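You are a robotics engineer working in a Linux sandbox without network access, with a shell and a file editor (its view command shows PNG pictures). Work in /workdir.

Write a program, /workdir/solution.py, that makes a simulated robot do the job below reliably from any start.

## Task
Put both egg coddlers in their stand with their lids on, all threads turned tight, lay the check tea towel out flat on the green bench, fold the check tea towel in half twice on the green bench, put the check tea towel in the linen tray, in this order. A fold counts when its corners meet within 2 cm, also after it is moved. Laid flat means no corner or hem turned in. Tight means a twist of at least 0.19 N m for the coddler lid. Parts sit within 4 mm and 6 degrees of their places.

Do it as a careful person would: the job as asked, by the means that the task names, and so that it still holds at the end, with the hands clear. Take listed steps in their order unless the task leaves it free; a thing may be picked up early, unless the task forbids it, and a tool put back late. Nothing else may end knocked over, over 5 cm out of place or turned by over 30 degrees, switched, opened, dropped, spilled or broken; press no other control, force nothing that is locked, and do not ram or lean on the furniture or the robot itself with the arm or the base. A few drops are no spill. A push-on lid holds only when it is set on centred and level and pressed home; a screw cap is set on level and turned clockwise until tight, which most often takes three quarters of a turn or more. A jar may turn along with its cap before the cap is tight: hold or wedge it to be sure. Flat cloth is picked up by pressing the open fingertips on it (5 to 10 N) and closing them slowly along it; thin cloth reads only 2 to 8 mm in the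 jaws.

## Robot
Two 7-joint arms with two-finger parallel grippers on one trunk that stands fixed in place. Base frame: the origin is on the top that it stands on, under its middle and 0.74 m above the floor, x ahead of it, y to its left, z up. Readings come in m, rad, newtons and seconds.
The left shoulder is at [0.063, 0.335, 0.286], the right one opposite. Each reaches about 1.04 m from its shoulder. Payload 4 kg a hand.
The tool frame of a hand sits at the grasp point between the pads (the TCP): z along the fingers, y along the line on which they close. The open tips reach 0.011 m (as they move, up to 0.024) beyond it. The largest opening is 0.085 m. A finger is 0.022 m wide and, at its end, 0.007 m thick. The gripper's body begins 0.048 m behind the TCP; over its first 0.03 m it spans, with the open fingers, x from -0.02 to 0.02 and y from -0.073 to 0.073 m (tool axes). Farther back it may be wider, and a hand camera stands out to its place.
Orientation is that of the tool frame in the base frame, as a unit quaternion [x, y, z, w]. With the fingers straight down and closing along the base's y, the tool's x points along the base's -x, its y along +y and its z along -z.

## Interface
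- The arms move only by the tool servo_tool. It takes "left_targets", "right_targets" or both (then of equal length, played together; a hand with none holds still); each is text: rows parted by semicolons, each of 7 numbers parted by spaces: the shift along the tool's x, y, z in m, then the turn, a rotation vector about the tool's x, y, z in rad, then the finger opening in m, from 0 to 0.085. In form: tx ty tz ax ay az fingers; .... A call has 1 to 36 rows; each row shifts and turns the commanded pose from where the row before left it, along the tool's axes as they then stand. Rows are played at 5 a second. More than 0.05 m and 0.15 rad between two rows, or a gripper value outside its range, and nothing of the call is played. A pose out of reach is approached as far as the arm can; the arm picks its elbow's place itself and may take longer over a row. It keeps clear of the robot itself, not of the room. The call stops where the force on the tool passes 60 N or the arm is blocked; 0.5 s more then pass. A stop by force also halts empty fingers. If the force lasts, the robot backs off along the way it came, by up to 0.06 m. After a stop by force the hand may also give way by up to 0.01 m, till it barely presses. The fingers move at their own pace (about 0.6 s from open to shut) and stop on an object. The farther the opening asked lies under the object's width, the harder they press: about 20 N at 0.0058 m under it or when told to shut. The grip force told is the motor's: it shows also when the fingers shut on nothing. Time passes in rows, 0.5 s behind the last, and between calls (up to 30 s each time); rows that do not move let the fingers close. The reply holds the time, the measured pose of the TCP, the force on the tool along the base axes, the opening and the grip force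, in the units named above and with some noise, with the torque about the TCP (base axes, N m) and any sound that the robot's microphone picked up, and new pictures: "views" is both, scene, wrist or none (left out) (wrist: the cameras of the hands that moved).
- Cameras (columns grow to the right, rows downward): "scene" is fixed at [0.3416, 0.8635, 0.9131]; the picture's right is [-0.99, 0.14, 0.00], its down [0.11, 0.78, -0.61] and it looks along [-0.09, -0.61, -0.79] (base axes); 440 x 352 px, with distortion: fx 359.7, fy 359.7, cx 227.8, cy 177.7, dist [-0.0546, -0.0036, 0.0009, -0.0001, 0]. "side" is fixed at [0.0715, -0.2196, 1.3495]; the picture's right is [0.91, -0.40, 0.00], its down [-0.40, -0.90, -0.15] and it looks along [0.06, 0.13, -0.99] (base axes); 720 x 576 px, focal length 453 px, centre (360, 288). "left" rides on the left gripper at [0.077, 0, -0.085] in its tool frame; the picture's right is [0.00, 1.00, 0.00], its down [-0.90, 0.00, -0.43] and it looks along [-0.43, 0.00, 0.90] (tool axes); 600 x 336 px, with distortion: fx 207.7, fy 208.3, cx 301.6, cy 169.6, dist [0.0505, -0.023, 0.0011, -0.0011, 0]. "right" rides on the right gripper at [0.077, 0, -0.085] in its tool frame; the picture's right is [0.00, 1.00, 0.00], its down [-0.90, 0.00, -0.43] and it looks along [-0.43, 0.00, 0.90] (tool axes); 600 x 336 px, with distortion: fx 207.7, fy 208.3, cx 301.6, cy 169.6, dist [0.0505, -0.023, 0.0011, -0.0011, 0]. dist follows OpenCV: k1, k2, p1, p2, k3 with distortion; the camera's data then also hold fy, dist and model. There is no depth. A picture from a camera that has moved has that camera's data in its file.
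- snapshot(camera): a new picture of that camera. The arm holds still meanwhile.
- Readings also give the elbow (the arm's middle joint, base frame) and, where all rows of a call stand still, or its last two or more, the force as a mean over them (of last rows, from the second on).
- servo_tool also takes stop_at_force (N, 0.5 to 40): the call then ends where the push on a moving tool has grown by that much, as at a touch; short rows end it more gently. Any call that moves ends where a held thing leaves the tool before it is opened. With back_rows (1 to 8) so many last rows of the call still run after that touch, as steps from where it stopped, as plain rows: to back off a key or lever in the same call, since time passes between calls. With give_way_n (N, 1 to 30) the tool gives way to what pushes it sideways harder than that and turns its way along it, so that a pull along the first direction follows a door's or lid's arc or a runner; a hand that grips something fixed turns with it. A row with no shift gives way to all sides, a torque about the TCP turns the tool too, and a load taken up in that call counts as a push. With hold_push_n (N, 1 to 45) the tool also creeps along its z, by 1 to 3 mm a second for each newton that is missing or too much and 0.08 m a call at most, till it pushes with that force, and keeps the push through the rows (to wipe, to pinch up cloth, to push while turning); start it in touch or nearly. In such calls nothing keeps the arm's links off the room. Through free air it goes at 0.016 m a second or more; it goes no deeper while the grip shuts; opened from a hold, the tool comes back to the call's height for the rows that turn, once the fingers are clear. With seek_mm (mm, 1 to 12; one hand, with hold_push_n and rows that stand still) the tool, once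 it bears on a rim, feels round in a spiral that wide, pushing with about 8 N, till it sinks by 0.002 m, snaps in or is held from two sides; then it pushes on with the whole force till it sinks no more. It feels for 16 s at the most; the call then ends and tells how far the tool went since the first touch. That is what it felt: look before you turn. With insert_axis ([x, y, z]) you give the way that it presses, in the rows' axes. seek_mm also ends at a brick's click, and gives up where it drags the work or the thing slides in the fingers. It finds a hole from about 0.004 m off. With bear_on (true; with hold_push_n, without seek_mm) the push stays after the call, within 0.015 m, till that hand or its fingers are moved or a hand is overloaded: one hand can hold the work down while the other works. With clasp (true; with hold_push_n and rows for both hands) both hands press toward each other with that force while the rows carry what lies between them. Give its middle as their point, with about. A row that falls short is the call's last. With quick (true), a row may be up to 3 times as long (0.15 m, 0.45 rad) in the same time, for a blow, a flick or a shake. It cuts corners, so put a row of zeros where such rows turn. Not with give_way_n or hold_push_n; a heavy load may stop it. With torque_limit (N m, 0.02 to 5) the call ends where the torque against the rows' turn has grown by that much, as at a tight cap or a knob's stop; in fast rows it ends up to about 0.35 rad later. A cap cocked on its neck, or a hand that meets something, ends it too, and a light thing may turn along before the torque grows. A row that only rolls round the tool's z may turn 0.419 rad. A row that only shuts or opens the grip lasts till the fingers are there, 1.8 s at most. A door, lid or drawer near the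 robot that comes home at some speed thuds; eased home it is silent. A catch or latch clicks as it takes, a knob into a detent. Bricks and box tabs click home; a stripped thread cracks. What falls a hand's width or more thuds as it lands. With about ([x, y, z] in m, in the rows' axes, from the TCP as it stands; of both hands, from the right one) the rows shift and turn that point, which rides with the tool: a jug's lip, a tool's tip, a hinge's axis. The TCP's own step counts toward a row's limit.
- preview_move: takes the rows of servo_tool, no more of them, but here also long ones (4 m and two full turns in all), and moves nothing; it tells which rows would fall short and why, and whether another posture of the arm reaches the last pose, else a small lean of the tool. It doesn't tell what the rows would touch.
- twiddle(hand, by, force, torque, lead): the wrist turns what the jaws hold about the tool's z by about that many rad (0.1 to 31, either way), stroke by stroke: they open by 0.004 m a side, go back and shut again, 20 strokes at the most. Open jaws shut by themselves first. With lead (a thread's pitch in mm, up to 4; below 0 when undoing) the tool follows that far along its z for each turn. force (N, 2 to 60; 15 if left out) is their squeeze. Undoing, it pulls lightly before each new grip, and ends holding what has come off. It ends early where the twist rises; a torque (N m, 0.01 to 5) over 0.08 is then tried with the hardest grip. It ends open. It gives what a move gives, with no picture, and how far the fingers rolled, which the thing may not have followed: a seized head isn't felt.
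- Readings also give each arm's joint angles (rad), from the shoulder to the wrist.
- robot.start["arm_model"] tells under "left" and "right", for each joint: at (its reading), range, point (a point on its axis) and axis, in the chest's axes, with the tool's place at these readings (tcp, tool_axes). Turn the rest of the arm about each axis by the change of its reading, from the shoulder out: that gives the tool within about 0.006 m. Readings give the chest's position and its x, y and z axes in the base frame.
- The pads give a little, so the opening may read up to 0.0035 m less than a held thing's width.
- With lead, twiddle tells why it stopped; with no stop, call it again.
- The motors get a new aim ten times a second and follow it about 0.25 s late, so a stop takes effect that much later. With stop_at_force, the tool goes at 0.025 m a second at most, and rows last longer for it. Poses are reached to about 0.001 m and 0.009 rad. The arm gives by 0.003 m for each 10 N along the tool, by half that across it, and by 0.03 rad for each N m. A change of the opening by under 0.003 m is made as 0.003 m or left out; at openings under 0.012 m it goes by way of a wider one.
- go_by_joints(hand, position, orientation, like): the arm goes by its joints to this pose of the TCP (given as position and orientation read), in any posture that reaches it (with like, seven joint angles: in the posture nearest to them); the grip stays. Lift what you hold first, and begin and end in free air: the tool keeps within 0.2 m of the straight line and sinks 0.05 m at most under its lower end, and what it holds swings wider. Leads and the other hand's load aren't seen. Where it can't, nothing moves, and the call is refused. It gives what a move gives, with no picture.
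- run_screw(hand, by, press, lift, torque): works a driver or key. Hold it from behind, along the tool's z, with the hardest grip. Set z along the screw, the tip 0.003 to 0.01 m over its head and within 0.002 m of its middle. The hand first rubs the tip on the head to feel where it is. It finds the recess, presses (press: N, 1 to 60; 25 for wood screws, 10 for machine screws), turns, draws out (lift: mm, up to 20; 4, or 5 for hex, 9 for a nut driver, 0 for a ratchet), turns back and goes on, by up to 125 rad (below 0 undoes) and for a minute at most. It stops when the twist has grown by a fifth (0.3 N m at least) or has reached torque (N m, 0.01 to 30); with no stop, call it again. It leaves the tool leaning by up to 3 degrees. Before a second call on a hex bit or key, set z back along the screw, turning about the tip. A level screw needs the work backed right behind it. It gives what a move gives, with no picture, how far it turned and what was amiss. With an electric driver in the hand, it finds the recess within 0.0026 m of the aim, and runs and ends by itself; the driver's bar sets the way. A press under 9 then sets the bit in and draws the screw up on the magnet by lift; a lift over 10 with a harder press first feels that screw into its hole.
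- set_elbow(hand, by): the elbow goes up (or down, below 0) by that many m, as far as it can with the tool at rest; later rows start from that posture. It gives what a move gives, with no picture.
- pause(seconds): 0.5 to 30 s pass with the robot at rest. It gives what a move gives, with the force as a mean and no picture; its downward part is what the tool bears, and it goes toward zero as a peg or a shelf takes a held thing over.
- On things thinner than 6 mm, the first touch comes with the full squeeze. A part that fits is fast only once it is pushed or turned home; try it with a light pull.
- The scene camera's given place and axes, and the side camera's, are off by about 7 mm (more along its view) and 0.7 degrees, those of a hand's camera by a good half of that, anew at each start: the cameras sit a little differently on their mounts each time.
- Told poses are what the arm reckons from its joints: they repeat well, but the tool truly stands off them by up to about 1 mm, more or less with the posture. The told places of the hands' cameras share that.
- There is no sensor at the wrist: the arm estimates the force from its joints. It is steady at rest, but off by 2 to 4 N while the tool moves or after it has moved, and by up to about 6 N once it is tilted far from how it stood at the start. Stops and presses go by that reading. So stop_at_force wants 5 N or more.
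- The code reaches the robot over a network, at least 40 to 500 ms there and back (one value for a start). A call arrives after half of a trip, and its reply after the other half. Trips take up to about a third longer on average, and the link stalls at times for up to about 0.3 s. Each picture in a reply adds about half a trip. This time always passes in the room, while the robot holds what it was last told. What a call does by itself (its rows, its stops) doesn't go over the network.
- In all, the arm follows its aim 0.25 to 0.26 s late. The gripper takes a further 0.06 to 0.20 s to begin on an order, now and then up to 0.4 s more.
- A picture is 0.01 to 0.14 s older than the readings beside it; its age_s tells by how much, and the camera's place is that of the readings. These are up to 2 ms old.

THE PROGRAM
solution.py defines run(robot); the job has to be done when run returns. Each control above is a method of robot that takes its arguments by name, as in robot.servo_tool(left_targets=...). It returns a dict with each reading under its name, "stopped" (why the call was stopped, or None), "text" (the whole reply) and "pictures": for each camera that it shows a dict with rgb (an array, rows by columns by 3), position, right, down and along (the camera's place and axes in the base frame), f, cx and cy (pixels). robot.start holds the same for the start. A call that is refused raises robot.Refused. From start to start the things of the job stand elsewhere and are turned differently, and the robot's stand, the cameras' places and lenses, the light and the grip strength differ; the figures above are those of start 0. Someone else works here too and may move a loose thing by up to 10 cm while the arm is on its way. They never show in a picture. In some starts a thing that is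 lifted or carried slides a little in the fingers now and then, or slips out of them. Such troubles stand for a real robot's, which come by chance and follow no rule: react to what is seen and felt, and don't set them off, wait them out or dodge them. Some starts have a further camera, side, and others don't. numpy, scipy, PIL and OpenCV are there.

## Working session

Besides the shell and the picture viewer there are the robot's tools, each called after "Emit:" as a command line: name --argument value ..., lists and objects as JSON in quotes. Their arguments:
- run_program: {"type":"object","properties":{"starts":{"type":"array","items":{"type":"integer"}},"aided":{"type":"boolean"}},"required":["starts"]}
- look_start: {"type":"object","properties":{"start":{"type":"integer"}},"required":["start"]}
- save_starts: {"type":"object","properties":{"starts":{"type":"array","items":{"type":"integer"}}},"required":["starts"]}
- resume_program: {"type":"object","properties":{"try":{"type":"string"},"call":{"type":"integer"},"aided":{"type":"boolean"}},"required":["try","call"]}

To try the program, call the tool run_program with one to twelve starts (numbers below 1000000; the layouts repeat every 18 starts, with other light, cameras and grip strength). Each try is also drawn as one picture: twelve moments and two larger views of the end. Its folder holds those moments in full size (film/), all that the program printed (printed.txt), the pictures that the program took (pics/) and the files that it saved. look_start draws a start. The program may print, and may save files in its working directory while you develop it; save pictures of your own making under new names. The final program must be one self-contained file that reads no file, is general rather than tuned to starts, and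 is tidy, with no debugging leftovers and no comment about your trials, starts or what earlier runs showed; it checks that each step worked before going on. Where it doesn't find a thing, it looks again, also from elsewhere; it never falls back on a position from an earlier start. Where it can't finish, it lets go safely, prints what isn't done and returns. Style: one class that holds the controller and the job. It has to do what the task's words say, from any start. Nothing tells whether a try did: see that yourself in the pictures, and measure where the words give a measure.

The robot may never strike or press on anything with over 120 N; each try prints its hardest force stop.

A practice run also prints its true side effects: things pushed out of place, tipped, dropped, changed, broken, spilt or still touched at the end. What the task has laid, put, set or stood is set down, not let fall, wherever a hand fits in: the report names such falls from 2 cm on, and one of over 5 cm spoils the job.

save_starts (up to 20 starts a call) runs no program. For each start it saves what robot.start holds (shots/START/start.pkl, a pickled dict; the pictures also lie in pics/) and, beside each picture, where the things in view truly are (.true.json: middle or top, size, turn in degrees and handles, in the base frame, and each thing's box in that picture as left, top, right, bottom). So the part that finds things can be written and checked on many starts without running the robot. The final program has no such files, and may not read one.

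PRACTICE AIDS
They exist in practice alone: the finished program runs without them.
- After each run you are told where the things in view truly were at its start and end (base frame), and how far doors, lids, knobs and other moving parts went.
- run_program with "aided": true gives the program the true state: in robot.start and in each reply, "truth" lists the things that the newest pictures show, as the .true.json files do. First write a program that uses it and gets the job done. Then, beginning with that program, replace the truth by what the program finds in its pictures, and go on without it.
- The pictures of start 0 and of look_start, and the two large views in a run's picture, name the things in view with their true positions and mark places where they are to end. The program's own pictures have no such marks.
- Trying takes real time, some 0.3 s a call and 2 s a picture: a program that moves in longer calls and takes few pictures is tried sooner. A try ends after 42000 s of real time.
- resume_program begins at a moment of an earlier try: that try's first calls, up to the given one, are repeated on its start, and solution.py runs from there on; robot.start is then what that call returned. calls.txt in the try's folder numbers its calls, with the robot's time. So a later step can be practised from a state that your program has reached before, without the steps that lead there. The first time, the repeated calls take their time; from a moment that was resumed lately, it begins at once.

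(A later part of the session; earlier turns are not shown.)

```bash
cd /workdir && cat src/50_towel.py
```

```text
    # ------------------------------------------------------------------ the tray

    def view(self, height=0.43):
        """Pictures from both hands above the work, with the towel mapped from them."""
        middle = np.clip(self.lane, -0.06, 0.06)
        x = 0.31 if height > 0.35 else max(0.31, self.bench["front"] - 0.2)
        self.travel_both({hand: stance((x, middle + side * 0.14), height, 0, 0.17)
                          for hand, side in zip(HANDS, (1, -1))}, 0.042)
        pictures = [self.look(hand) for hand in HANDS]
        for picture in pictures:
            self.hide(picture, self.settled)
        self.map_towel(pictures)
        return pictures

    def see_tray(self):
        for height in (0.43, 0.3):
            for tray in sorted(self.search("tray", self.view(height), 2), key=lambda tray: -tray["score"]):
                if tray["score"] > (0.43 if height > 0.35 else 0.36):
                    self.things = self.settled + [tray]
                    return tray
        raise RuntimeError("the tray cannot be found")

    def plan_slide(self, tray, at, turn):
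        """The route to a grip on the tray's wall, and the path on which the hand then slides it."""
        states = np.vstack([np.r_[tray["at"], 0], np.r_[(tray["at"] + at) / 2, turn / 2], np.r_[at, turn]])
        states[1, 0] = max(states[1, 0], min(states[:, 0].max(), 0.29))
        states = np.vstack([states[0], blend(states[:-1], states[1:], 4).reshape(-1, 3)])
        yaws = tray["yaw"] + states[:, 2]
        for tilt in (0, -0.25, 0.25, -0.5, 0.5):
            slides = []
            for quarter in range(4):
                out = heading(yaws + quarter * np.pi / 2)
                wall = states[:, :2] + (TRAY[quarter % 2] - 0.0035) * out
                for flip in (-1, 1):
                    slides.append(stance(wall, 0.015 + 0.011 * abs(np.sin(tilt)), bearing(flip * leftward(out)), tilt))
            slides = np.array(slides)
            slides[..., 3] = np.unwrap(slides[..., 3])
            slides[..., :3] -= TIP * tool_axes(slides)[..., 2]
            there = self.routes("right", self.pose("right"), slides[:, 0], 0.14)
            slides[..., 3] += there[:, -1, 3:4] - slides[:, :1, 3]
            room = self.slack("right", np.hstack([there, slides]), 0.03, (tray,))
            merit = 0.02 + 0.005 * (np.arange(8) // 2 % 2) - 0.006 * abs(self.twist("right", slides)).max(1)
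            best = np.argmax(np.minimum(room, 0.012) + (room > 0.005) * merit)
            if room[best] > 0.002:
                return there[best], slides[best]
        return None

    def slide_tray(self, at, yaw, play=0.012):
        """Slide the tray along the bench by its wall, till it is seen to stand at this place."""
        for _ in range(5):
            tray = self.see_tray()
            turn = wrap(2 * (yaw - tray["yaw"])) / 2
            if norm(tray["at"] - at) < play and abs(turn) < 7 * play:
                return tray
            self.park("left")
            plan = self.planned("right", lambda: self.plan_slide(tray, at, turn))
            if plan is None:
                raise RuntimeError("no grip on the tray is in reach")
            route, slide = plan
            self.go("right", np.vstack([route[:-5], raised(slide[0], 0.035)]), grip=0.03)
            if not self.move("right", slide[0], step=0.012, stop_at_force=12) and self.fingers("right", 0) > 0.003:
                self.note("tray", "right")
                self.tray_home = self.tray_home or dict(tray)
                self.play(self.paced({"right": slide}, 0.02, ease=True))
            self.fingers("right", 0.022)
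            self.move("right", raised(self.pose("right"), 0.07))
        raise RuntimeError("the tray does not go where it should")

    def beside_stand(self, ys, wide, deep, skew=0.0):
        """How far the stand is from a strip that runs from this deep to the front edge, at each of these ys."""
        posts = np.array([cylinder for thing in self.settled for cylinder in self.cylinders(thing)])
        away = posts[:, :2] - np.stack(np.broadcast_arrays(self.bench["front"] - deep, ys), -1)[:, None]
        outside = np.maximum([-away @ heading(skew), abs(away @ leftward(heading(skew))) - wide / 2], 0)
        return (np.hypot(*outside) - posts[:, 2]).min(1)

    def clear_lane(self):
        """Choose the strip along the front edge on which the towel is spread, and part tray and towel."""
        lanes, right = np.arange(-0.25, 0.15, 0.005), self.bench["right"]
        beside = lanes - LONG / 2 - 0.03 - TRAY[1]
        room = np.minimum(self.beside_stand(lanes, LONG, SHORT + 0.015), (beside - right - 0.03) / 2)
        best = np.argmax(np.minimum(room, 0.02) - 0.05 * abs(lanes))
        self.lane = lanes[best]
        tray = self.see_tray()
        if np.sum(self.inside_tray(tray, self.cloth) > 0.012) > 10:
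            self.fetch()
            return
        if self.points(tray)[:, 1].max() > self.lane - LONG / 2 - 0.025:
            y = np.clip(right + 0.09, beside[best] - 0.03, beside[best])
            self.slide_tray(np.array([self.bench["front"] - 0.15, y]), 0, 0.02)
        self.lane_clear = True

    @staticmethod
    def inside_tray(tray, places):
        """How far these places lie inside the tray's outer edge."""
        axes = heading(tray["yaw"] + np.array([0, np.pi / 2]))
        return (TRAY - abs((places - tray["at"]) @ axes.T)).min(-1)

    # ------------------------------------------------------------------ the towel

    def middle(self, wide, deep):
        """The most central y for a strip of this size between the tray and the stand."""
        ys = np.linspace(self.lane - max(LONG - wide, 0) / 2, max(self.lane, 0), 50)
        return ys[np.argmax(np.minimum(self.beside_stand(ys, wide, deep), 0.02) - 0.05 * abs(ys - ys[-1]))]

    def over_edge(self, length, apart, end, y):
        """Stations that let cloth of this length hang, then draw it in over the bench's front edge."""
        front, high = self.bench["front"], length + 0.025
        return np.array([(x, y, z, 0, apart) for x, z in (
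            (front - 0.15, high), (front + 0.045, high - 0.01), (front + 0.06, high / 2), (front + 0.045, 0.073),
            (front - 0.02, 0.048), (end + 0.03, 0.028), (end, 0.02), (end, 0.005))])

    def draw_in(self, apart):
        """Stations that lay the towel out behind an edge that is held this far apart."""
        front, length = self.bench["front"], (SHORT if apart > SHORT else LONG) - BITE
        wide = max(apart + 0.03, SHORT)
        for end in np.linspace(max(front - 0.02 - length, 0.18), front - SHORT + 0.02, 6):
            y = self.middle(wide, front - end + BITE)
            if y > self.lane - 0.01 and self.beside_stand(np.array([y]), wide, front - end + BITE)[0] > 0.01:
                break
        return self.over_edge(length, apart, end, y)

    def lay_away(self, apart):
        """Stations that lay the towel out away from the robot, till the held hem hangs over the front edge."""
        front, end = self.bench["front"], max(self.bench["front"] + 0.035, 0.52)
        return np.array([(x, self.lane, z, 0, apart) for x, z in (
            (max(front - 0.335, 0.18), 0.31), (front - 0.235, 0.26), (front - 0.115, 0.17), (end - 0.065, 0.075),
            (end - 0.005, 0.04), (end, 0.01))])

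    def draw_out(self, places, closings, way):
        """Hang the towel from two places, stretch it and lay it that way. False if they are out of reach."""
        paths = self.plan_pair(places, closings, way(norm(places[0] - places[1])))
        if paths and self.hang(paths, stretch=True):
            self.lay(way(self.apart() - 0.003))
        return bool(paths)

    def shake_out(self):
        """Draw out a towel that shows no hem by two places far apart, rather on its free far side."""
        depth = ndimage.distance_transform_edt(self.towel["cloth"]) * FINE
        ring = self.towel["origin"] + FINE * np.argwhere(abs(depth - min(0.028, depth.max() / 2)) < FINE)
        ring = ring[np.min([norm(ring - base) for base in self.base.values()], 0) > 0.22]
        ways = heading(self.chance.uniform(-1.2, 1.2, (12, 1)) + np.array([1, -1]) * self.chance.uniform(1, np.pi / 2))
        pairs = ring[np.argmax(ways @ ring.T, -1)] if len(ring) else []
        for places in sorted(pairs, key=lambda pair: -norm(pair[0] - pair[1])):
            line = places[0] - places[1]
            if norm(line) > 0.1 and self.draw_out(places, [leftward(unit(line))] * 2, self.draw_in):
                return
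        self.fetch()

    def hem_grips(self, hem, corners):
        """Where to pinch a hem near its two ends, and the ways into the cloth there."""
        places, inwards = [], []
        for piece, corner, sense in zip((hem[9::-1], hem[-10:]), corners, (-1, 1)):
            onward = unit(piece[-2] - piece[0])
            inward = sense * leftward(onward)
            place = piece[-3] + (BITE - 0.001) * inward
            beyond = self.extent(place - 0.01 * inward, onward) - 0.018 if corner else 0
            places.append(place + (beyond - self.misses % 3 * (0.006 if corner else 0.02)) * onward)
            inwards.append(inward)
        return np.array(places), np.array(inwards)

    def options(self):
        """Ways to draw the towel out by one of its hems, the most promising first, and rather not those just tried.

        A hem that is drawn in ends up rolled. So a whole long one is laid away, to hang free over the edge.
        """
        options = []
        for hem, corners in self.hems():
            facing, length = self.station(hem[[0, -1]])[3:]
            whole, near = all(corners) and length > LONG - 0.055, abs(facing) < 0.5
            merit = length + 0.02 * sum(corners) - 0.12 * near + self.chance.uniform(0, 0.03 + 0.03 * self.misses)
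            for kind, bonus, possible in (("away", 0.14, whole and abs(facing) > 1.1), ("in", 0.02, abs(facing) < 2),
                                          ("flipped", 0, abs(facing) > 1.1)):
                alike = [kind == done and abs(wrap(facing - way)) < 0.4 and abs(length - size) < 0.02
                         for done, way, size in self.draws[-8:]]
                repeats = 4 * any(done == "away" for done, *_ in self.draws[-1:]) if kind == "away" else sum(alike)
                if possible and length > 0.165:
                    options.append((merit + bonus - 0.06 * repeats, (kind, facing, length), hem, corners))
        return [option[1:] for option in sorted(options, key=lambda option: -option[0])]

    def pull_in(self):
        """Pull a towel that lies flat, but hangs over the front edge, onto the bench. False if it does not."""
        corners = self.outline()
        near, front = corners[[3, 0]], self.bench["front"]
        along = unit(near[0] - near[1])
        if (corners[1:3, 0].max() < front - 0.01 or near[:, 0].max() < front - SHORT - 0.005 or along[1] < 0.96
                or abs(norm(near[0] - near[1]) - LONG) > 0.03):
            return False
        for inset in (0.03, 0.05, 0.08):
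            places = near + np.outer((-inset, inset), along) - 0.03 * leftward(along)
            goals = (front - SHORT + 0.007, self.lane) + np.outer((1, -1), (0, LONG / 2 - inset + 0.002))
            if self.drag(places, goals, 11):
                return True
        return False

    def smooth(self):
        """Brush out a towel that lies nearly flat, where laying it away does not open it. False if there is no call."""
        corners = self.outline()
        near, far = corners[[3, 0]], corners[[2, 1]]
        narrow = min(norm(near[0] - near[1]), norm(far[0] - far[1])) < LONG - 0.012
        tried = any(kind == "away" for kind, *_ in self.draws)
        if len(self.cloth) < 1.015 * self.brushed or not ((narrow or tried) and self.measures(LONG, SHORT, 0.07)):
            return False
        self.brushed = len(self.cloth)
        onward, outward = unit(far - near), unit(near - near[::-1])
        strokes = [(near - 0.27 * LONG * outward, 0.6 * outward - onward)] * int(norm(far - near).min() < SHORT - 0.008)
        strokes += [(near, outward - onward)]
        strokes += [(near + share * (far - near), outward) for share in (0.3, 0.7) if narrow]
        for ends, ways in [*strokes, (far, outward + onward)]:
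            for hand, end, way in zip(HANDS, ends, unit(ways)):
                if end[0] < self.bench["front"] - 0.004:
                    self.brush(hand, end, way)
        return True

    def spread(self):
        """Do what brings the towel a step nearer to lying flat."""
        self.pulls = self.pulls + 1 if self.pulls < 2 and self.pull_in() else 0
        if self.pulls or self.smooth():
            return
        self.brushed = 0
        for draw, hem, corners in self.options():
            places, inwards = self.hem_grips(hem, corners)
            order = 1 if draw[0] == "in" else -1
            self.note("sides: ACT hem %d c%d %s %s %s" % (100 * draw[2] + 2, sum(corners), hem[0], hem[-1], draw[0]))
            if self.draw_out(places[::order], inwards[::order], self.lay_away if draw[0] == "away" else self.draw_in):
                self.draws += [draw] * (not self.misses)
                return
        self.shake_out()

    def fold_once(self):
        """Lift the towel by its middle line, and draw it in askew so that one half trails on the other."""
        corners = self.outline()
        ends = (corners[[0, 1]] + corners[[3, 2]]) / 2
        along = unit(ends[1] - ends[0])
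        places = ends + np.outer((1, -1), (0.02 + 0.004 * self.misses) * along)
        end = self.bench["front"] + JUT - SHORT / 2 * np.sin(SKEW) - (LONG / 2 - 0.021) * np.cos(SKEW)
        ys = np.linspace(max(-0.045, self.lane - 0.06), self.lane - 0.06, 30)
        y = ys[np.argmax(np.minimum(self.beside_stand(ys, SHORT, self.bench["front"] - end + 0.02, SKEW), 0.05))]
        stations = self.over_edge(LONG / 2, norm(places[1] - places[0]), end, y)
        stations[:, 1] += (stations[:, 0] - end) * np.tan(SKEW)
        stations[:, 3] = SKEW * np.clip(np.arange(len(stations)) / 2 - 0.5, 0, 1)
        for order in (-1, 1) if ends[0, 1] > -0.02 else (1, -1):
            if paths := self.plan_pair(places[::order], [leftward(along)] * 2, stations):
                if self.hang(paths, push=18):
                    self.lay(stations)
                return
        self.shake_out()

    def bring_to_edge(self, wide, skew, jut, aside=0.0):
        """Slide the folded towel till it lies this askew, with its far right corner this far over the bench's edge."""
        aim, span = self.bench["front"] + jut, np.array([[1], [-1]]) * 0.37 * wide
        for _ in range(4):
            corners = self.outline()
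            near = corners[[3, 0]]
            along = unit(unit(corners[1] - corners[0]) - leftward(unit(near[0] - near[1])))
            far = near.mean(0) + LONG / 2 * along
            off = far[0] + wide / 2 * along[1] * (skew > 0) - aim
            self.note("sides: off %.4f skew %.3f" % (off, bearing(along)))
            if abs(off) < 0.007 and abs(bearing(along) - skew) < 0.08 and not aside:
                return corners
            middle = far - (jut + 0.025) * along
            goal = aim - wide / 2 * np.sin(skew) - (jut + 0.025) * np.cos(skew), middle[1] + aside
            if not self.drag(middle + span * leftward(along), goal + span * leftward(heading(skew)), 20, 3):
                break
            aside = 0.0
            self.view(0.28)
        raise RuntimeError("the folded towel does not go to the bench's edge")

    def turning_over(self, corners, last, splay):
        """Paths on which the hands take the towel's right side over to its left one, like a page.

        The hands end leaning to the left by last, and they lean apart by splay on the way.
        """
        along = unit(corners[1] - corners[0] + corners[2] - corners[3])
        shares = np.array([0, 0.04, 0.2, 0.5, 0.8, 0.97, 1])
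        heights = (0, 0.025, 0.065, 0.085, 0.055, 0.025, 0.011)
        tips = {}
        for hand, (start, end), aside, short, turn, rolls in (
                ("left", corners[[0, 3]], 0.021, 0.017, -np.pi, (0, -0.05, 0, 0.1, 0.25, 0.3, 0.3)),
                ("right", corners[[1, 2]], -0.013, 0.033, 0, (SLANT, 0.95, 0.65, 0.25, -last / 3, -last, -last))):
            start = start + aside * along + 0.028 * leftward(along)
            end = end + aside * along - short * leftward(along)
            way = stance(start + np.outer(shares, end - start), heights, bearing(along) + turn,
                         -splay * np.minimum(3 * shares, 1))
            way[:, 5] = rolls
            tips[hand] = np.vstack([way[0], *blend(way[:-1], way[1:], 2)])
        return {hand: self.lean(hand, tips[hand], tips[other][:, :2]) for hand, other in (HANDS, HANDS[::-1])}

    def plan_turn_over(self, corners):
        plans = [self.turning_over(corners, last, splay) for last in (0.3, 0.15) for splay in (0.05, 0.1, 0.15, 0.2)]
        rooms = [min(self.leeway({hand: path[part] for hand, path in paths.items()}, 0.03, self.find("tray"))
                     for part in (slice(7), slice(6, None))) for paths in plans]
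        self.note("sides: plans %s" % np.round(rooms, 3))
        return plans[np.argmax(np.minimum(rooms, 0.012))] if max(rooms) > 0 else None

    def fold_again(self):
        """Take both layers at the jutting corner and at the first fold, and turn the right half over the left."""
        corners = self.bring_to_edge(SHORT, SKEW, JUT)
        paths = self.plan_turn_over(corners)
        if not paths:
            for aside in (-0.02, 0.02, -0.04, 0.04, -0.07):
                if self.plan_turn_over(corners + (0, aside)):
                    self.bring_to_edge(SHORT, SKEW, JUT, aside)
                    return
            raise RuntimeError("the towel's corners are out of reach")
        self.margin = self.checks()[0]
        self.hover(paths, 0.042)
        self.nip("right", paths["right"][0])
        self.lift_elbows()
        self.pinch({"left": paths["left"]}, 0.042, 13, -leftward(heading(paths["left"][0, 3])), 0.003)
        if self.pinching():
            self.together({hand: path[1:7] for hand, path in paths.items()})
            self.lift_elbows()
            self.together({hand: path[7:] for hand, path in paths.items()})
            self.note("turned over")
        self.release()

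    def corners_meet(self):
        """Whether the top half lies smooth and covers the other, by how its pattern lies to the second fold."""
        lines, turn, strength = self.checks()
        over = (self.margin + lines - (SHORT - PITCH) / 2) % PITCH - PITCH / 2
        self.note("sides: meet %.4f %.4f %.2f" % (0.25 * turn, 1.2 * over, strength))
        width = norm(self.outline()[:2] - self.outline()[:1:-1]).mean()
        return strength > 0.27 and np.hypot(0.25 * turn, 1.2 * over) < 0.017 and width < SHORT / 2 + 0.011

    def plan_stow(self, corners, tray):
        """Paths on which the hands lift the folded towel by its jutting corners and lay it in the tray."""
        y, apart = corners[1:3, 1].mean(), corners[2, 1] - corners[1, 1] - 0.06
        skew, yaw = bearing(corners[1] - corners[0] + corners[2] - corners[3]), wrap(2 * tray["yaw"]) / 2
        stations = [(self.bench["front"] + ahead, y, z, 0, apart) for ahead, z in (
            (0.022, 0), (0.016, 0.05), (-0.03, 0.15), (-0.09, 0.24))]
        stations += [(*(tray["at"] + ahead * heading(yaw)), z, yaw - skew, apart) for ahead, z in (
            (-0.145, 0.24), (-0.125, 0.205), (-0.06, 0.16), (0.025, 0.1), (0.075, 0.05), (0.088, 0.02))]
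        paths = {hand: self.share_of(hand, np.array(stations), side * 0.45, [SLANT, 0.95] + [0.6] * 8)
                 for hand, side in zip(HANDS, (-1, 1))}
        return paths if self.leeway(paths, 0.01, (*self.find("tray"), tray)) > 0 else None

    def stow(self):
        """Take the folded towel by its jutting corners, and lay it in the tray."""
        corners = self.bring_to_edge(SHORT / 2, 0, 0.033)
        paths = self.plan_stow(corners, self.see_tray())
        if not paths:
            self.slide_tray(np.array([self.bench["front"] - 0.12, corners[:, 1].min() - TRAY[1] - 0.05]), 0, 0.02)
            self.lane_clear = False
            return
        self.hover(paths, 0.03)
        self.lane_clear = False
        for hand in HANDS[::-1]:
            self.nip(hand, paths[hand][0])
        if self.pinching():
            self.together({hand: path[1:13] for hand, path in paths.items()})
            self.note("lifted")
            self.together({hand: path[13:] for hand, path in paths.items()})
            self.note("laid")
        self.release()

    def towel_step(self):
        """Look at the towel, and do the next thing that it needs. Returns False if there is nothing left to do.

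        folds counts the folds since it lay flat. What does not come out cleanly is spread out anew.
        """
        if self.folds is None:
            if not self.lane_clear:
                self.clear_lane()
                return True
            self.view()
            if len(self.cloth) == 0:
                raise RuntimeError("the towel cannot be found")
            if self.measures(LONG, SHORT, np.interp(len(self.draws), (10, 20), (0.0095, 0.0125))):
                self.folds, self.margin, self.draws, self.pulls, self.brushed = 1, None, [], 0, 0
                self.fold_once()
            else:
                self.spread()
            return True
        if self.folds == 2 and (depths := self.inside_tray(self.see_tray(), self.cloth)).max() > 0.01:
            self.folds, self.lane_clear = None, False
            return not (depths.min() > -0.005 and self.measures(SHORT / 2 + 0.01, LONG / 2, 0.028, 0.05))
        self.view(0.28)
        if self.measures(SHORT, LONG / 2, 0.012, splay=0.008):
            self.fold_again()
        elif (self.margin is not None and self.measures(SHORT / 2, LONG / 2, 0.02, 0.06)
              and (self.folds == 2 or self.corners_meet())):
            self.folds = 2
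            self.stow()
        else:
            self.folds = None
        return True

    def do_towel(self):
        troubles = 0
        for _ in range(70):
            try:
                if not self.towel_step():
                    return
            except TROUBLES as trouble:
                print(f"Trying again: {trouble}.")
                self.put_cloth_down()
                troubles += 1
                if troubles % 3 == 0:
                    self.folds, self.lane_clear = None, False
        raise RuntimeError("the towel keeps going wrong")

    def return_tray(self):
        if self.tray_home:
            self.slide_tray(self.tray_home["at"], self.tray_home["yaw"])
```

```bash
cd /workdir && cat src/45_cloth.py src/40_seeing.py src/90_run.py
```

```text
    # ------------------------------------------------------------------ handling cloth with two hands

    def together(self, ways, step=0.03, **options):
        """Move the hands through their poses in step with each other, starting and ending gently."""
        for _ in range(4):
            rows = self.paced(ways, step, ease=True)
            stopped = self.play(rows, **options)
            away = sum(norm(path[:, :3] - self.pose(hand)[:3]) for hand, path in rows.items())
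            if away[-1] < 0.016 or stopped and options and "held thing" not in stopped:
                return
            self.note("short")
            if stopped and "held thing" not in stopped:
                break
            self.lift_elbows()
            ways = {hand: path[np.argmin(away):] for hand, path in rows.items()}
        raise RuntimeError("the hands were held up")

    def lift_elbows(self, slump=0.005):
        for hand in HANDS:
            self.lift_elbow(hand, slump)

    def shared_room(self, paths, gap, skip=(), angles=None):
        """The least room for each pair of paths that the hands follow at the same time."""
        angles = angles or dict.fromkeys(HANDS)
        courses = {hand: self.follow(hand, paths[hand], angles[hand])[0] for hand in HANDS}
        return np.min([self.slack(hand, paths[hand], gap, skip, angles[hand], courses[other])
                       for hand, other in (HANDS, HANDS[::-1])], axis=0)

    def leeway(self, paths, gap, skip=()):
        """The least room on two paths that the hands follow together, starting with their elbows up."""
        angles = {hand: self.elbow_up(hand, path[0])[None] for hand, path in paths.items()}
        return self.shared_room({hand: path[None] for hand, path in paths.items()}, gap, skip, angles)[0]

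    def fly_both(self, goals, grip):
        """Take both empty hands through the air to their goals at once. False if no free way is found."""
        for count, over in ((1, 0.14), (40, 0.14), (40, 0.09)):
            paths = {hand: self.routes(hand, self.pose(hand), np.tile(goals[hand], (count, 1)), over, True)
                     for hand in HANDS}
            room = self.shared_room(paths, grip)
            best = np.argmax(np.minimum(room, 0.008))
            if room[best] > 0:
                self.play(self.paced({hand: paths[hand][best] for hand in HANDS}), dict.fromkeys(HANDS, grip))
                return all(norm(self.pose(hand)[:3] - goals[hand][:3]) < 0.012 for hand in HANDS)
        return False

    def travel_both(self, goals, grip):
        """Bring both hands to their goals, if need be by way of a fresh posture."""
        if all(norm(self.pose(hand)[:3] - goals[hand][:3]) < 0.003 for hand in HANDS) and self.grip["left"] == grip:
            return
        self.lift_elbows(0.05)
        if not self.fly_both(goals, grip):
            aside = {hand: self.rest(hand) for hand in HANDS}
            for hand in HANDS:
                aside[hand][3] = np.clip(self.twist(hand, self.pose(hand)), -2, 2)
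            if not self.fly_both(aside, grip):
                ups = {hand: at_height(self.pose(hand), max(self.pose(hand)[2], 0.2)) for hand in HANDS}
                self.play(self.paced(ups))
            for hand in HANDS:
                ready = self.rest(hand)
                ready[3] = np.clip(self.twist(hand, goals[hand]), -2.4, 2.4)
                self.unwind(hand, ready)
            if not self.fly_both(goals, grip):
                raise RuntimeError("the hands find no free way")

    def lean(self, hand, tips, partner):
        """Poses that put the fingertips at these, leaning no further than it takes to give the wrist room."""
        leans = grid(-0.7, 0.71, -0.7, 0.71, 0.05).reshape(-1, 2)
        poses = np.repeat(tips[:, None], len(leans), 1)
        poses[..., 4:] += leans
        along = tool_axes(poses)[..., 2]
        poses[..., :3] -= TIP * along
        poses[..., 2] += abs(np.sin(poses[..., 4:])) @ (0.011, 0.007)
        wrists = poses[..., :3] - TO_WRIST * along
        out = norm(wrists[..., :2] - self.base[hand])
        lacks = (0.26 - out, np.hypot(out, wrists[..., 2] - SHOULDER) - 0.69, 0.17 - norm(wrists[..., :2]),
                 (0.17 - norm(wrists[..., :2] - partner[:, None])) / 2)
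        strains = np.maximum(lacks, 0).sum(0) + norm(leans * (0.08, 0.1)) + 10 * abs(leans[:, 1]) * (tips[:, 2:3] == 0)
        picks = [np.argmin(strains[0])]
        for strain in strains[1:]:
            picks.append(np.argmin(strain + 0.15 * norm(leans - leans[picks[-1]]) ** 2))
        return poses[np.arange(len(poses)), picks]

    def share_of(self, hand, stations, swivel, slant=0.0):
        """A hand's path, four poses from station to station, while it is turned by swivel against the pair.

        A station is (x, y, z, turn, apart) of the middle between the fingertips; at turn 0 the hands are abreast.
        """
        stations = np.column_stack([stations, *np.broadcast_arrays(swivel, slant, stations[:, 0])[:2]])
        states, side = np.vstack([stations[0], *blend(stations[:-1], stations[1:], 4)]), np.sign(self.base[hand][1])
        aside = side * states[:, 4:5] / 2 * leftward(heading(states[:, 3]))
        tips = stance(states[:, :2] + aside, states[:, 2], states[:, 3] + states[:, 5])
        tips[:, 5] = -side * states[:, 6]
        return self.lean(hand, tips, states[:, :2] - aside)

    @staticmethod
    def station(places, z=0.0):
        """The station of fingertips at these two places (left, right)."""
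        line = places[0] - places[1]
        return np.r_[places.mean(0), z, wrap(bearing(line) - np.pi / 2), norm(line)]

    def plan_pair(self, places, closings, stations, skip=(), rise=(0, 0, 0.06)):
        """Paths that lift two pinches (left, right) to the first station, such that the others can follow."""
        first = self.station(places)
        lift = np.array([first, first + np.r_[rise, 0, 0], stations[0]])
        ups, downs = {}, {}
        for hand, closing, flips in zip(HANDS, closings, ([0, 0, 1, 1], [0, 1, 0, 1])):
            swivels = bearing(closing) - first[3] + np.array([0.5, -0.5]) * np.pi
            squared = swivels - wrap(4 * swivels) / 4
            ups[hand] = np.array([self.share_of(hand, lift, (a, a, b)) for a, b in zip(swivels, squared)])[flips]
            downs[hand] = np.array([self.share_of(hand, stations, b) for b in squared])[flips]
        room, twist = np.inf, 0
        for paths in (ups, downs):
            angles = {hand: np.array([self.elbow_up(hand, path[0]) for path in paths[hand]]) for hand in HANDS}
            room = np.minimum(room, self.shared_room(paths, 0.02, skip, angles))
            twist += sum(abs(self.twist(hand, paths[hand])).max(1) for hand in HANDS)
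        best = np.argmax(np.minimum(room, 0.012) - 0.0005 * twist * (room > 0.004))
        self.note("room %s twist %s" % (room, twist))
        return {hand: ups[hand][best] for hand in HANDS} if room[best] > 0 else None

    def pinching(self):
        return all(self.gap(hand) > 0.0012 for hand in HANDS)

    def apart(self):
        """The distance between the fingertips of the two hands."""
        left, right = (self.pose(hand)[:3] + TIP * tool_axes(self.pose(hand))[:, 2] for hand in HANDS)
        return norm(left - right)

    def hover(self, paths, gap):
        """Bring the hands above the starts of their paths, with the elbows up."""
        self.travel_both({hand: raised(path[0], 0.06) for hand, path in paths.items()}, gap)
        self.lift_elbows()

    def press_along(self, rows, gaps, push, height=0.0):
        """Set the fingertips down, at this height, and keep them pressed on through the rows."""
        self.together({hand: raised(path[0], np.array([0.04, height + 0.001])) for hand, path in rows.items()}, 0.025)
        self.play({hand: raised(path, self.pose(hand)[2] - path[0, 2]) for hand, path in rows.items()},
                  dict.fromkeys(HANDS, gaps), hold_push_n=push)
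        self.note("pressed")

    def pinch(self, paths, width, push=13, inward=np.zeros(2), step=0.0):
        """Take the cloth at the start of the paths.

        Tips that both stand on the cloth gather its top layer, and under a hard push the next one too. To scoop
        up all layers at an edge, one tip waits on the cloth while the other, lower by step, comes inward.
        """
        gaps = np.r_[[width] * 4, np.linspace(width, 0, int(width / 0.0035) + 1), 0, 0]
        rolls = np.minimum(step / (gaps + 0.007), 0.12)
        rows = {}
        for hand, path in paths.items():
            rows[hand] = path[0] - stance(np.outer(gaps / 2 + TIP * rolls, inward))
            rows[hand][:, 5] = rolls * (leftward(heading(path[0, 3])) @ inward)
        self.press_along(rows, gaps, push, step / 2)

    def nipping(self, pose, clear):
        """Poses and openings in which one finger comes in under a drooping corner, sloping with it, and lifts it.

        It keeps this clear of the bench's edge.
        """
        outs, heights, slopes, gaps = np.array(
            [(0.05, 0.02, 0, NIP), (0.05, -0.01, 0.5, NIP), (0.048, -0.05, 1, NIP), (0.003, -0.05, 1, NIP),
             (0.003, -0.028, 1, NIP), (0.003, -0.012, 0.65, NIP), (0.003, 0, 0, NIP)]
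            + [(gap / 15, 0, 0, gap) for gap in (0.04, 0.03, 0.02, 0.01, 0, 0, 0)]).T
        side, tips = np.sign(pose[5]), TIP * tool_axes(pose)[:, 2]
        dip = stance((self.bench["front"] + clear - pose[0] - tips[0], 0), 0, 0.1 * side - pose[3], -0.7)
        path = pose + np.outer(slopes, dip) + stance(np.outer(outs, -side * leftward(heading(pose[3]))), heights)
        axes = tool_axes(path)
        path[:, :3] += tips - tip_reach(gaps)[:, None] * axes[..., 2] - side * gaps[:, None] / 2 * axes[..., 1]
        return path, gaps

    def nip(self, hand, pose):
        """Take a corner that juts over the bench's edge by its faces."""
        for clear in (0.024, 0.029, 0.035):
            path, gaps = self.nipping(pose, clear)
            self.go(hand, path[0], grip=NIP, step=0.025)
            if self.arrives(hand, path[1:5], step=0.012, stop_at_force=14):
                self.note("under")
                self.move(hand, path[5:7], step=0.008)
                self.play({hand: path[7:]}, {hand: gaps[7:]})
                self.note("nipped")
                return
            self.move(hand, [self.pose(hand) + stance((0.006, 0), -0.015), *path[2::-1]], step=0.02)
        raise RuntimeError("a finger keeps meeting the bench's edge")

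    def lift_off(self):
        """Draw the fingers back and up, one hand after the other if the arms lie too close for both at once."""
        backs = {hand: self.pose(hand) - np.r_[0.04 * tool_axes(self.pose(hand))[:, 2], 0, 0, 0] for hand in HANDS}
        self.play(self.paced({hand: raised(back, np.array([0, 0.05])) for hand, back in backs.items()}, 0.02))
        if any(self.pose(hand)[2] < back[2] + 0.045 for hand, back in backs.items()):
            for hand, by in (("right", 0.14), ("left", 0.06), ("right", 0.14)):
                self.move(hand, raised(backs[hand], by))

    def release(self):
        poses = {hand: np.tile(self.pose(hand), (4, 1)) for hand in HANDS}
        self.play(poses, dict.fromkeys(HANDS, [0.008, 0.016, 0.024, 0.024]))
        self.lift_off()

    def stretch(self):
        """Move the hands apart till the cloth that hangs between them is taut."""
        more = (LONG - 0.032 - self.apart()) / 2
        if more > 0.004:
            self.together({hand: self.pose(hand) + stance((0, side * more)) for hand, side in zip(HANDS, (1, -1))},
                          0.008, stop_at_force=7)

    def hang(self, paths, stretch=False, width=0.035, **grip):
        """Pinch the cloth and lift it along the paths. If a hand loses it, it is put back, and this is False."""
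        self.hover(paths, width)
        self.pinch(paths, width, **grip)
        done = 1
        while self.pinching() and done < 9:
            self.together({hand: path[done:done + 4] for hand, path in paths.items()}, 0.03 if done > 1 else 0.02)
            done += 4
        if stretch and self.pinching():
            self.stretch()
        self.misses = 0 if self.pinching() else self.misses + 1
        if self.misses:
            self.together({hand: raised(path[done - 1::-1], 0.004) for hand, path in paths.items()})
            self.release()
        return not self.misses

    def lay(self, stations):
        """Carry the hanging cloth through the stations and let go of it."""
        self.lift_elbows(0.02)
        self.together({hand: self.share_of(hand, stations, self.pose(hand)[3] - stations[0, 3]) for hand in HANDS})
        self.note("laid")
        self.release()

    def drag(self, places, goals, push=8, slow=1):
        """Slide the cloth over the bench with closed fingertips. False if that is out of reach."""
        stations = np.array([self.station(pair, 0.001) for pair in blend(places, goals, 2 * slow).swapaxes(0, 1)])
        stations = np.vstack([self.station(places, 0.001), stations])
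        for swivel in (0, -np.pi / 2, np.pi / 2):
            paths = {hand: self.share_of(hand, stations, side * swivel) for hand, side in zip(HANDS, (1, -1))}
            if self.leeway(paths, 0) > 0:
                pace = np.clip(np.arange(-4, 8 * slow + 2), 0, 8 * slow)
                self.hover(paths, 0)
                self.press_along({hand: path[pace] for hand, path in paths.items()}, np.zeros(len(pace)), push)
                self.lift_off()
                return True
        return False

    def brush(self, hand, end, way, gap=0.012):
        """Sweep the fingertips over flat cloth and out over this place on its rim, while the other hand pins it.

        The fingers are parted a little, so that no cloth can be caught between them.
        """
        brushing = np.array([[one == hand] for one in HANDS])
        for beyond, swivel in product((0.06, 0.04, 0.02), (0, -np.pi / 2, np.pi / 2)):
            stations = np.array([self.station(end + np.where(brushing, out, -0.26) * way, z)
                                 for out, z in ((-0.07, BRUSH), (beyond, BRUSH), (beyond, 0.03))])
            paths = {one: self.share_of(one, stations, side * swivel) for one, side in zip(HANDS, (1, -1))}
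            for one, path in paths.items():
                path[:, 2] += gap / 2 * abs(np.sin(path[:, 5])) - 0.005 * (one != hand)
            if self.leeway(paths, gap) > 0:
                self.hover(paths, gap)
                self.together({one: path[:1] for one, path in paths.items()})
                self.note("pinned")
                self.together(paths, 0.025)
                self.note("brushed %.2f %.1f" % (beyond, swivel))
                return

    def fetch(self):
        """With one hand, pick the towel up by its middle, wherever it lies, and put it in the lane."""
        depth = ndimage.distance_transform_edt(self.towel["cloth"])
        spots = self.towel["origin"] + FINE * self.chance.choice(np.argwhere(depth >= 0.6 * depth.max()), 12)
        hand = HANDS[int(spots[:, 1].mean() < 0)]
        self.park(HANDS[hand == "left"])
        self.travel(hand, stance(spots, 0.11, bearing(spots - self.base[hand]) + np.linspace(0, 1.5, 12)), grip=0.05)
        self.move(hand, at_height(self.pose(hand), 0.015), step=0.01, stop_at_force=6)
        self.roll(hand, 0, np.r_[[0.05] * 4, np.linspace(0.05, 0, 12), 0, 0], hold_push_n=13)
        over = stance((self.bench["front"] - 0.1, self.lane), 0.3)
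        over[3] = bearing(over[:2] - self.base[hand])
        self.move(hand, self.routes(hand, self.pose(hand), over, 0.36), step=0.03)
        self.put_cloth_down()

    def put_cloth_down(self):
        """Lower the hands that are shut to the bench, well inside its edge, and open them there."""
        lows = {hand: at_height(self.pose(hand), 0.06) for hand in HANDS if self.grip[hand] == 0}
        if lows:
            back = max(0, max(low[0] for low in lows.values()) - self.bench["front"] + 0.2)
            for hand, low in lows.items():
                lows[hand] = np.array([at_height(low, max(self.pose(hand)[2], 0.1)), low - stance((back, 0))])
            self.play(self.paced(lows, 0.03))
            for hand in lows:
                self.fingers(hand, 0.03)
                self.move(hand, raised(self.pose(hand), 0.1))

    # ------------------------------------------------------------------ seeing the towel

    def map_towel(self, pictures, z=0.002):
        """Map where the towel lies, and how red it is there, by the nearer camera unless that is dazzled."""
        places = grid(0.0, self.bench["front"], -0.7, 0.7, FINE)
        views = np.array([self.from_above(picture, places, z, "pale", "warm") for picture in pictures])
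        ranges = [norm(places - picture["position"][:2]) + picture["glare"] for picture in pictures] - views[:, 0]
        seen, pale, warm = np.take_along_axis(views * views[:, :1], ranges.argmin(0)[None, None], 0)[0]
        red = (warm > 0.3) & (pale > 0.6 * warm)
        cloth = ndimage.binary_closing((pale > 0.085) & ((warm < 0.5 * pale + 0.17) | red), iterations=2)
        solid = ndimage.binary_opening(cloth & (self.inside_bench(places) > 0.003), np.ones((7, 7)))
        solid = ndimage.binary_dilation(largest(solid, (pale > 0.12) & (warm > 0.04)), iterations=6, mask=cloth)
        self.towel = dict(origin=places[0, 0], cloth=np.float32(ndimage.binary_fill_holes(solid)),
                          warm=np.float32(warm), seen=np.float32(seen))
        self.cloth = places[::4, ::4][self.towel["cloth"][::4, ::4] > 0]

    def towel_at(self, layer, places):
        cells = np.moveaxis(places - self.towel["origin"], -1, 0) / FINE
        return ndimage.map_coordinates(self.towel[layer], cells, order=1)

    def extent(self, places, direction, most=0.05):
        """How far the cloth goes on from these places."""
        line = places[..., None, :] + np.arange(0, most, 0.001)[:, None] * direction[..., None, :]
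        return 0.001 * np.cumprod(self.towel_at("cloth", line) > 0.5, -1).sum(-1)

    def rim(self):
        """Points 4 mm apart round the towel, with the cloth on their left."""
        contours = cv2.findContours(np.uint8(self.towel["cloth"]), cv2.RETR_EXTERNAL, cv2.CHAIN_APPROX_NONE)[0]
        rim = self.towel["origin"] + FINE * max(contours, key=cv2.contourArea)[:, 0, ::-1]
        rim = ndimage.gaussian_filter1d(rim, 1, axis=0, mode="wrap")
        along = np.cumsum(norm(rim - np.roll(rim, 1, 0)))
        marks = np.arange(0, along[-1], 0.004)
        return np.stack([np.interp(marks, along, line, period=along[-1]) for line in rim.T], -1)

    def hems(self):
        """Nearly straight pieces of the rim that run along the pattern: their points, and which ends are corners."""
        xx, xy, yy = (ndimage.gaussian_filter(self.towel["warm"], 1.5, order) for order in ((2, 0), (1, 1), (0, 2)))
        inner = ndimage.binary_erosion(self.towel["cloth"], iterations=4)
        self.towel["weave"] = ndimage.gaussian_filter(inner * (xx - yy + 2j * xy) ** 2, 7)
        rim = self.rim()
        count, onward = len(rim), unit(np.roll(rim, -3, 0) - np.roll(rim, 3, 0))
        inward = leftward(onward)
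        weave, beyond = np.angle(self.towel_at("weave", rim + 0.012 * inward)), rim - 0.005 * inward
        good = ((abs(wrap(4 * bearing(onward) - weave)) < 0.75) & (self.inside_bench(beyond) > 0.002)
                & (self.towel_at("seen", beyond) > 0.5) & (self.extent(rim + 0.004 * inward, inward) > 0.03))
        steps = np.arange(1, min(count // 2, 125))
        ends = (np.arange(count)[:, None] + steps) % count
        chords = rim[ends] - rim[:, None]
        firm = ndimage.binary_opening(np.tile(good, 3), np.ones(6))[count:-count]
        poor = 0.004 * np.cumsum(~firm[ends], 1)
        fits = (firm[:, None] & firm[ends] & (0.004 * steps < 1.03 * norm(chords) + 0.012) & (poor < 0.3 * norm(chords))
                & ((unit(chords) * onward[:, None]).sum(-1) > 0.955) & ((unit(chords) * onward[ends]).sum(-1) > 0.955))
        scores, hems = np.where(fits, norm(chords) - 0.5 * poor, 0), []
        while scores.max() > 0.1:
            first, step = np.unravel_index(np.argmax(scores), scores.shape)
            piece = (first + np.arange(step + 2)) % count
            corners = []
            for end, sense in ((piece[0], -1), (piece[-1], 1)):
                side = (end + sense * np.arange(7, 13)) % count
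                corners.append(good[side].mean() > 0.6 and sense * (onward[side] @ inward[end]).mean() > 0.9)
            hems.append((rim[piece], corners))
            scores[np.isin(np.arange(count), piece)] = 0
            scores[np.cumsum(np.isin(ends, piece), 1) > 0] = 0
        return hems

    def outline(self):
        """Corners of the four straight sides that fit the towel: near right, far right, far left and near left.

        What juts over the bench's edge is not seen, but follows from the sides.
        """
        rim, edge = self.rim(), self.bench["front"] - 0.006
        rim = rim[rim[:, 0] < edge]
        turn = wrap(4 * np.radians(cv2.minAreaRect(np.float32(1000 * rim))[2])) / 4
        normals, offsets = [], []
        for outward in heading(turn + np.pi / 2 * np.arange(-2, 2)):
            along, out = rim @ leftward(outward), rim @ outward
            side = (out > out.max() - 0.03) & (along > along.min() + 0.03) & (along < along.max() - 0.03)
            slope, offset = np.polyfit(along[side], out[side], 1) if side.sum() > 5 else (0, out.max())
            normals.append(outward - slope * leftward(outward))
            offsets.append(offset + FINE / 2)
        normals, offsets = np.array(normals), np.array(offsets)
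        corners = np.array([np.linalg.solve(normals[[i, i - 3]], offsets[[i, i - 3]]) for i in range(4)])
        if corners[1, 0] > edge > corners[2, 0] + 0.015:
            corners[1] = corners[0] + norm(corners[2] - corners[3]) * unit(corners[1] - corners[0])
        return corners

    def measures(self, wide, deep, play, overhang=0.0, splay=1.0):
        """Whether the towel lies as a clean rectangle of this size along y and x. A fold's ends may be blunt."""
        corners, rim, edge = self.outline(), self.rim(), self.bench["front"] - 0.006
        sides, rim = np.roll(corners, -1, 0) - corners, rim[rim[:, 0] < edge]
        excess = norm(sides) - (deep, wide, deep, wide) - 0.003
        if corners[1:3, 0].min() > edge - 0.006:
            excess[::2] += np.clip(-excess[::2], 0, overhang)
        if corners[:2, 1].min() < self.bench["right"] + 0.012:
            excess[1::2] += np.clip(-excess[1::2], 0, overhang)
        stray = abs(((rim[:, None] - corners) * leftward(unit(sides))).sum(-1).min(1)).max()
        blunt = norm(rim[:, None] - corners).min(0) * (corners[:, 0] < edge) * ((0.6, 1, 1, 0.6) if self.folds else 1)
        self.note("sides %s stray %.4f" % (excess, max(stray, *blunt)))
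        return max(stray, *blunt, *abs(excess)) < play and abs(excess[1] - excess[3]) < splay

    def checks(self):
        """The pattern by the towel's right side: how far in its lines lie, its turn against that side, its strength."""
        near, far = self.outline()[:2]
        spots = grid(0.045, LONG / 2 - 0.02, 0.015, SHORT / 2 - 0.03, FINE).reshape(-1, 2)
        red = self.towel_at("warm", far + spots @ np.array([unit(near - far), leftward(unit(far - near))]))
        turns = np.linspace(-0.15, 0.15, 61)
        axes = np.stack([heading(turns), leftward(heading(turns))], -1)
        waves = (red - red.mean()) / red.std() @ np.exp(2j * np.pi / PITCH * spots @ axes) / len(red)
        best = np.argmax(abs(waves).sum(1))
        return np.angle(waves[best, 1]) * PITCH / (2 * np.pi), turns[best], abs(waves[best]).min()
    # ------------------------------------------------------------------ the job

    def run(self):
        steps = [(self.get_ready, "looking round"),
                 (self.do_coddlers, "closing the coddlers and standing them in their stand"),
                 (self.do_towel, "spreading and folding the towel and putting it in the tray"),
                 (self.return_tray, "putting the tray back")]
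        try:
            while steps:
                steps[0][0]()
                steps.pop(0)
        except TROUBLES as trouble:
            print(f"Stopped, because {trouble}. Not done: {'; '.join(what for _, what in steps)}.")
        for hand in HANDS:
            try:
                self.park(hand)
            except TROUBLES as trouble:
                print(f"The {hand} hand stays where it is: {trouble}.")


def run(robot):
    Job(robot).run()
```

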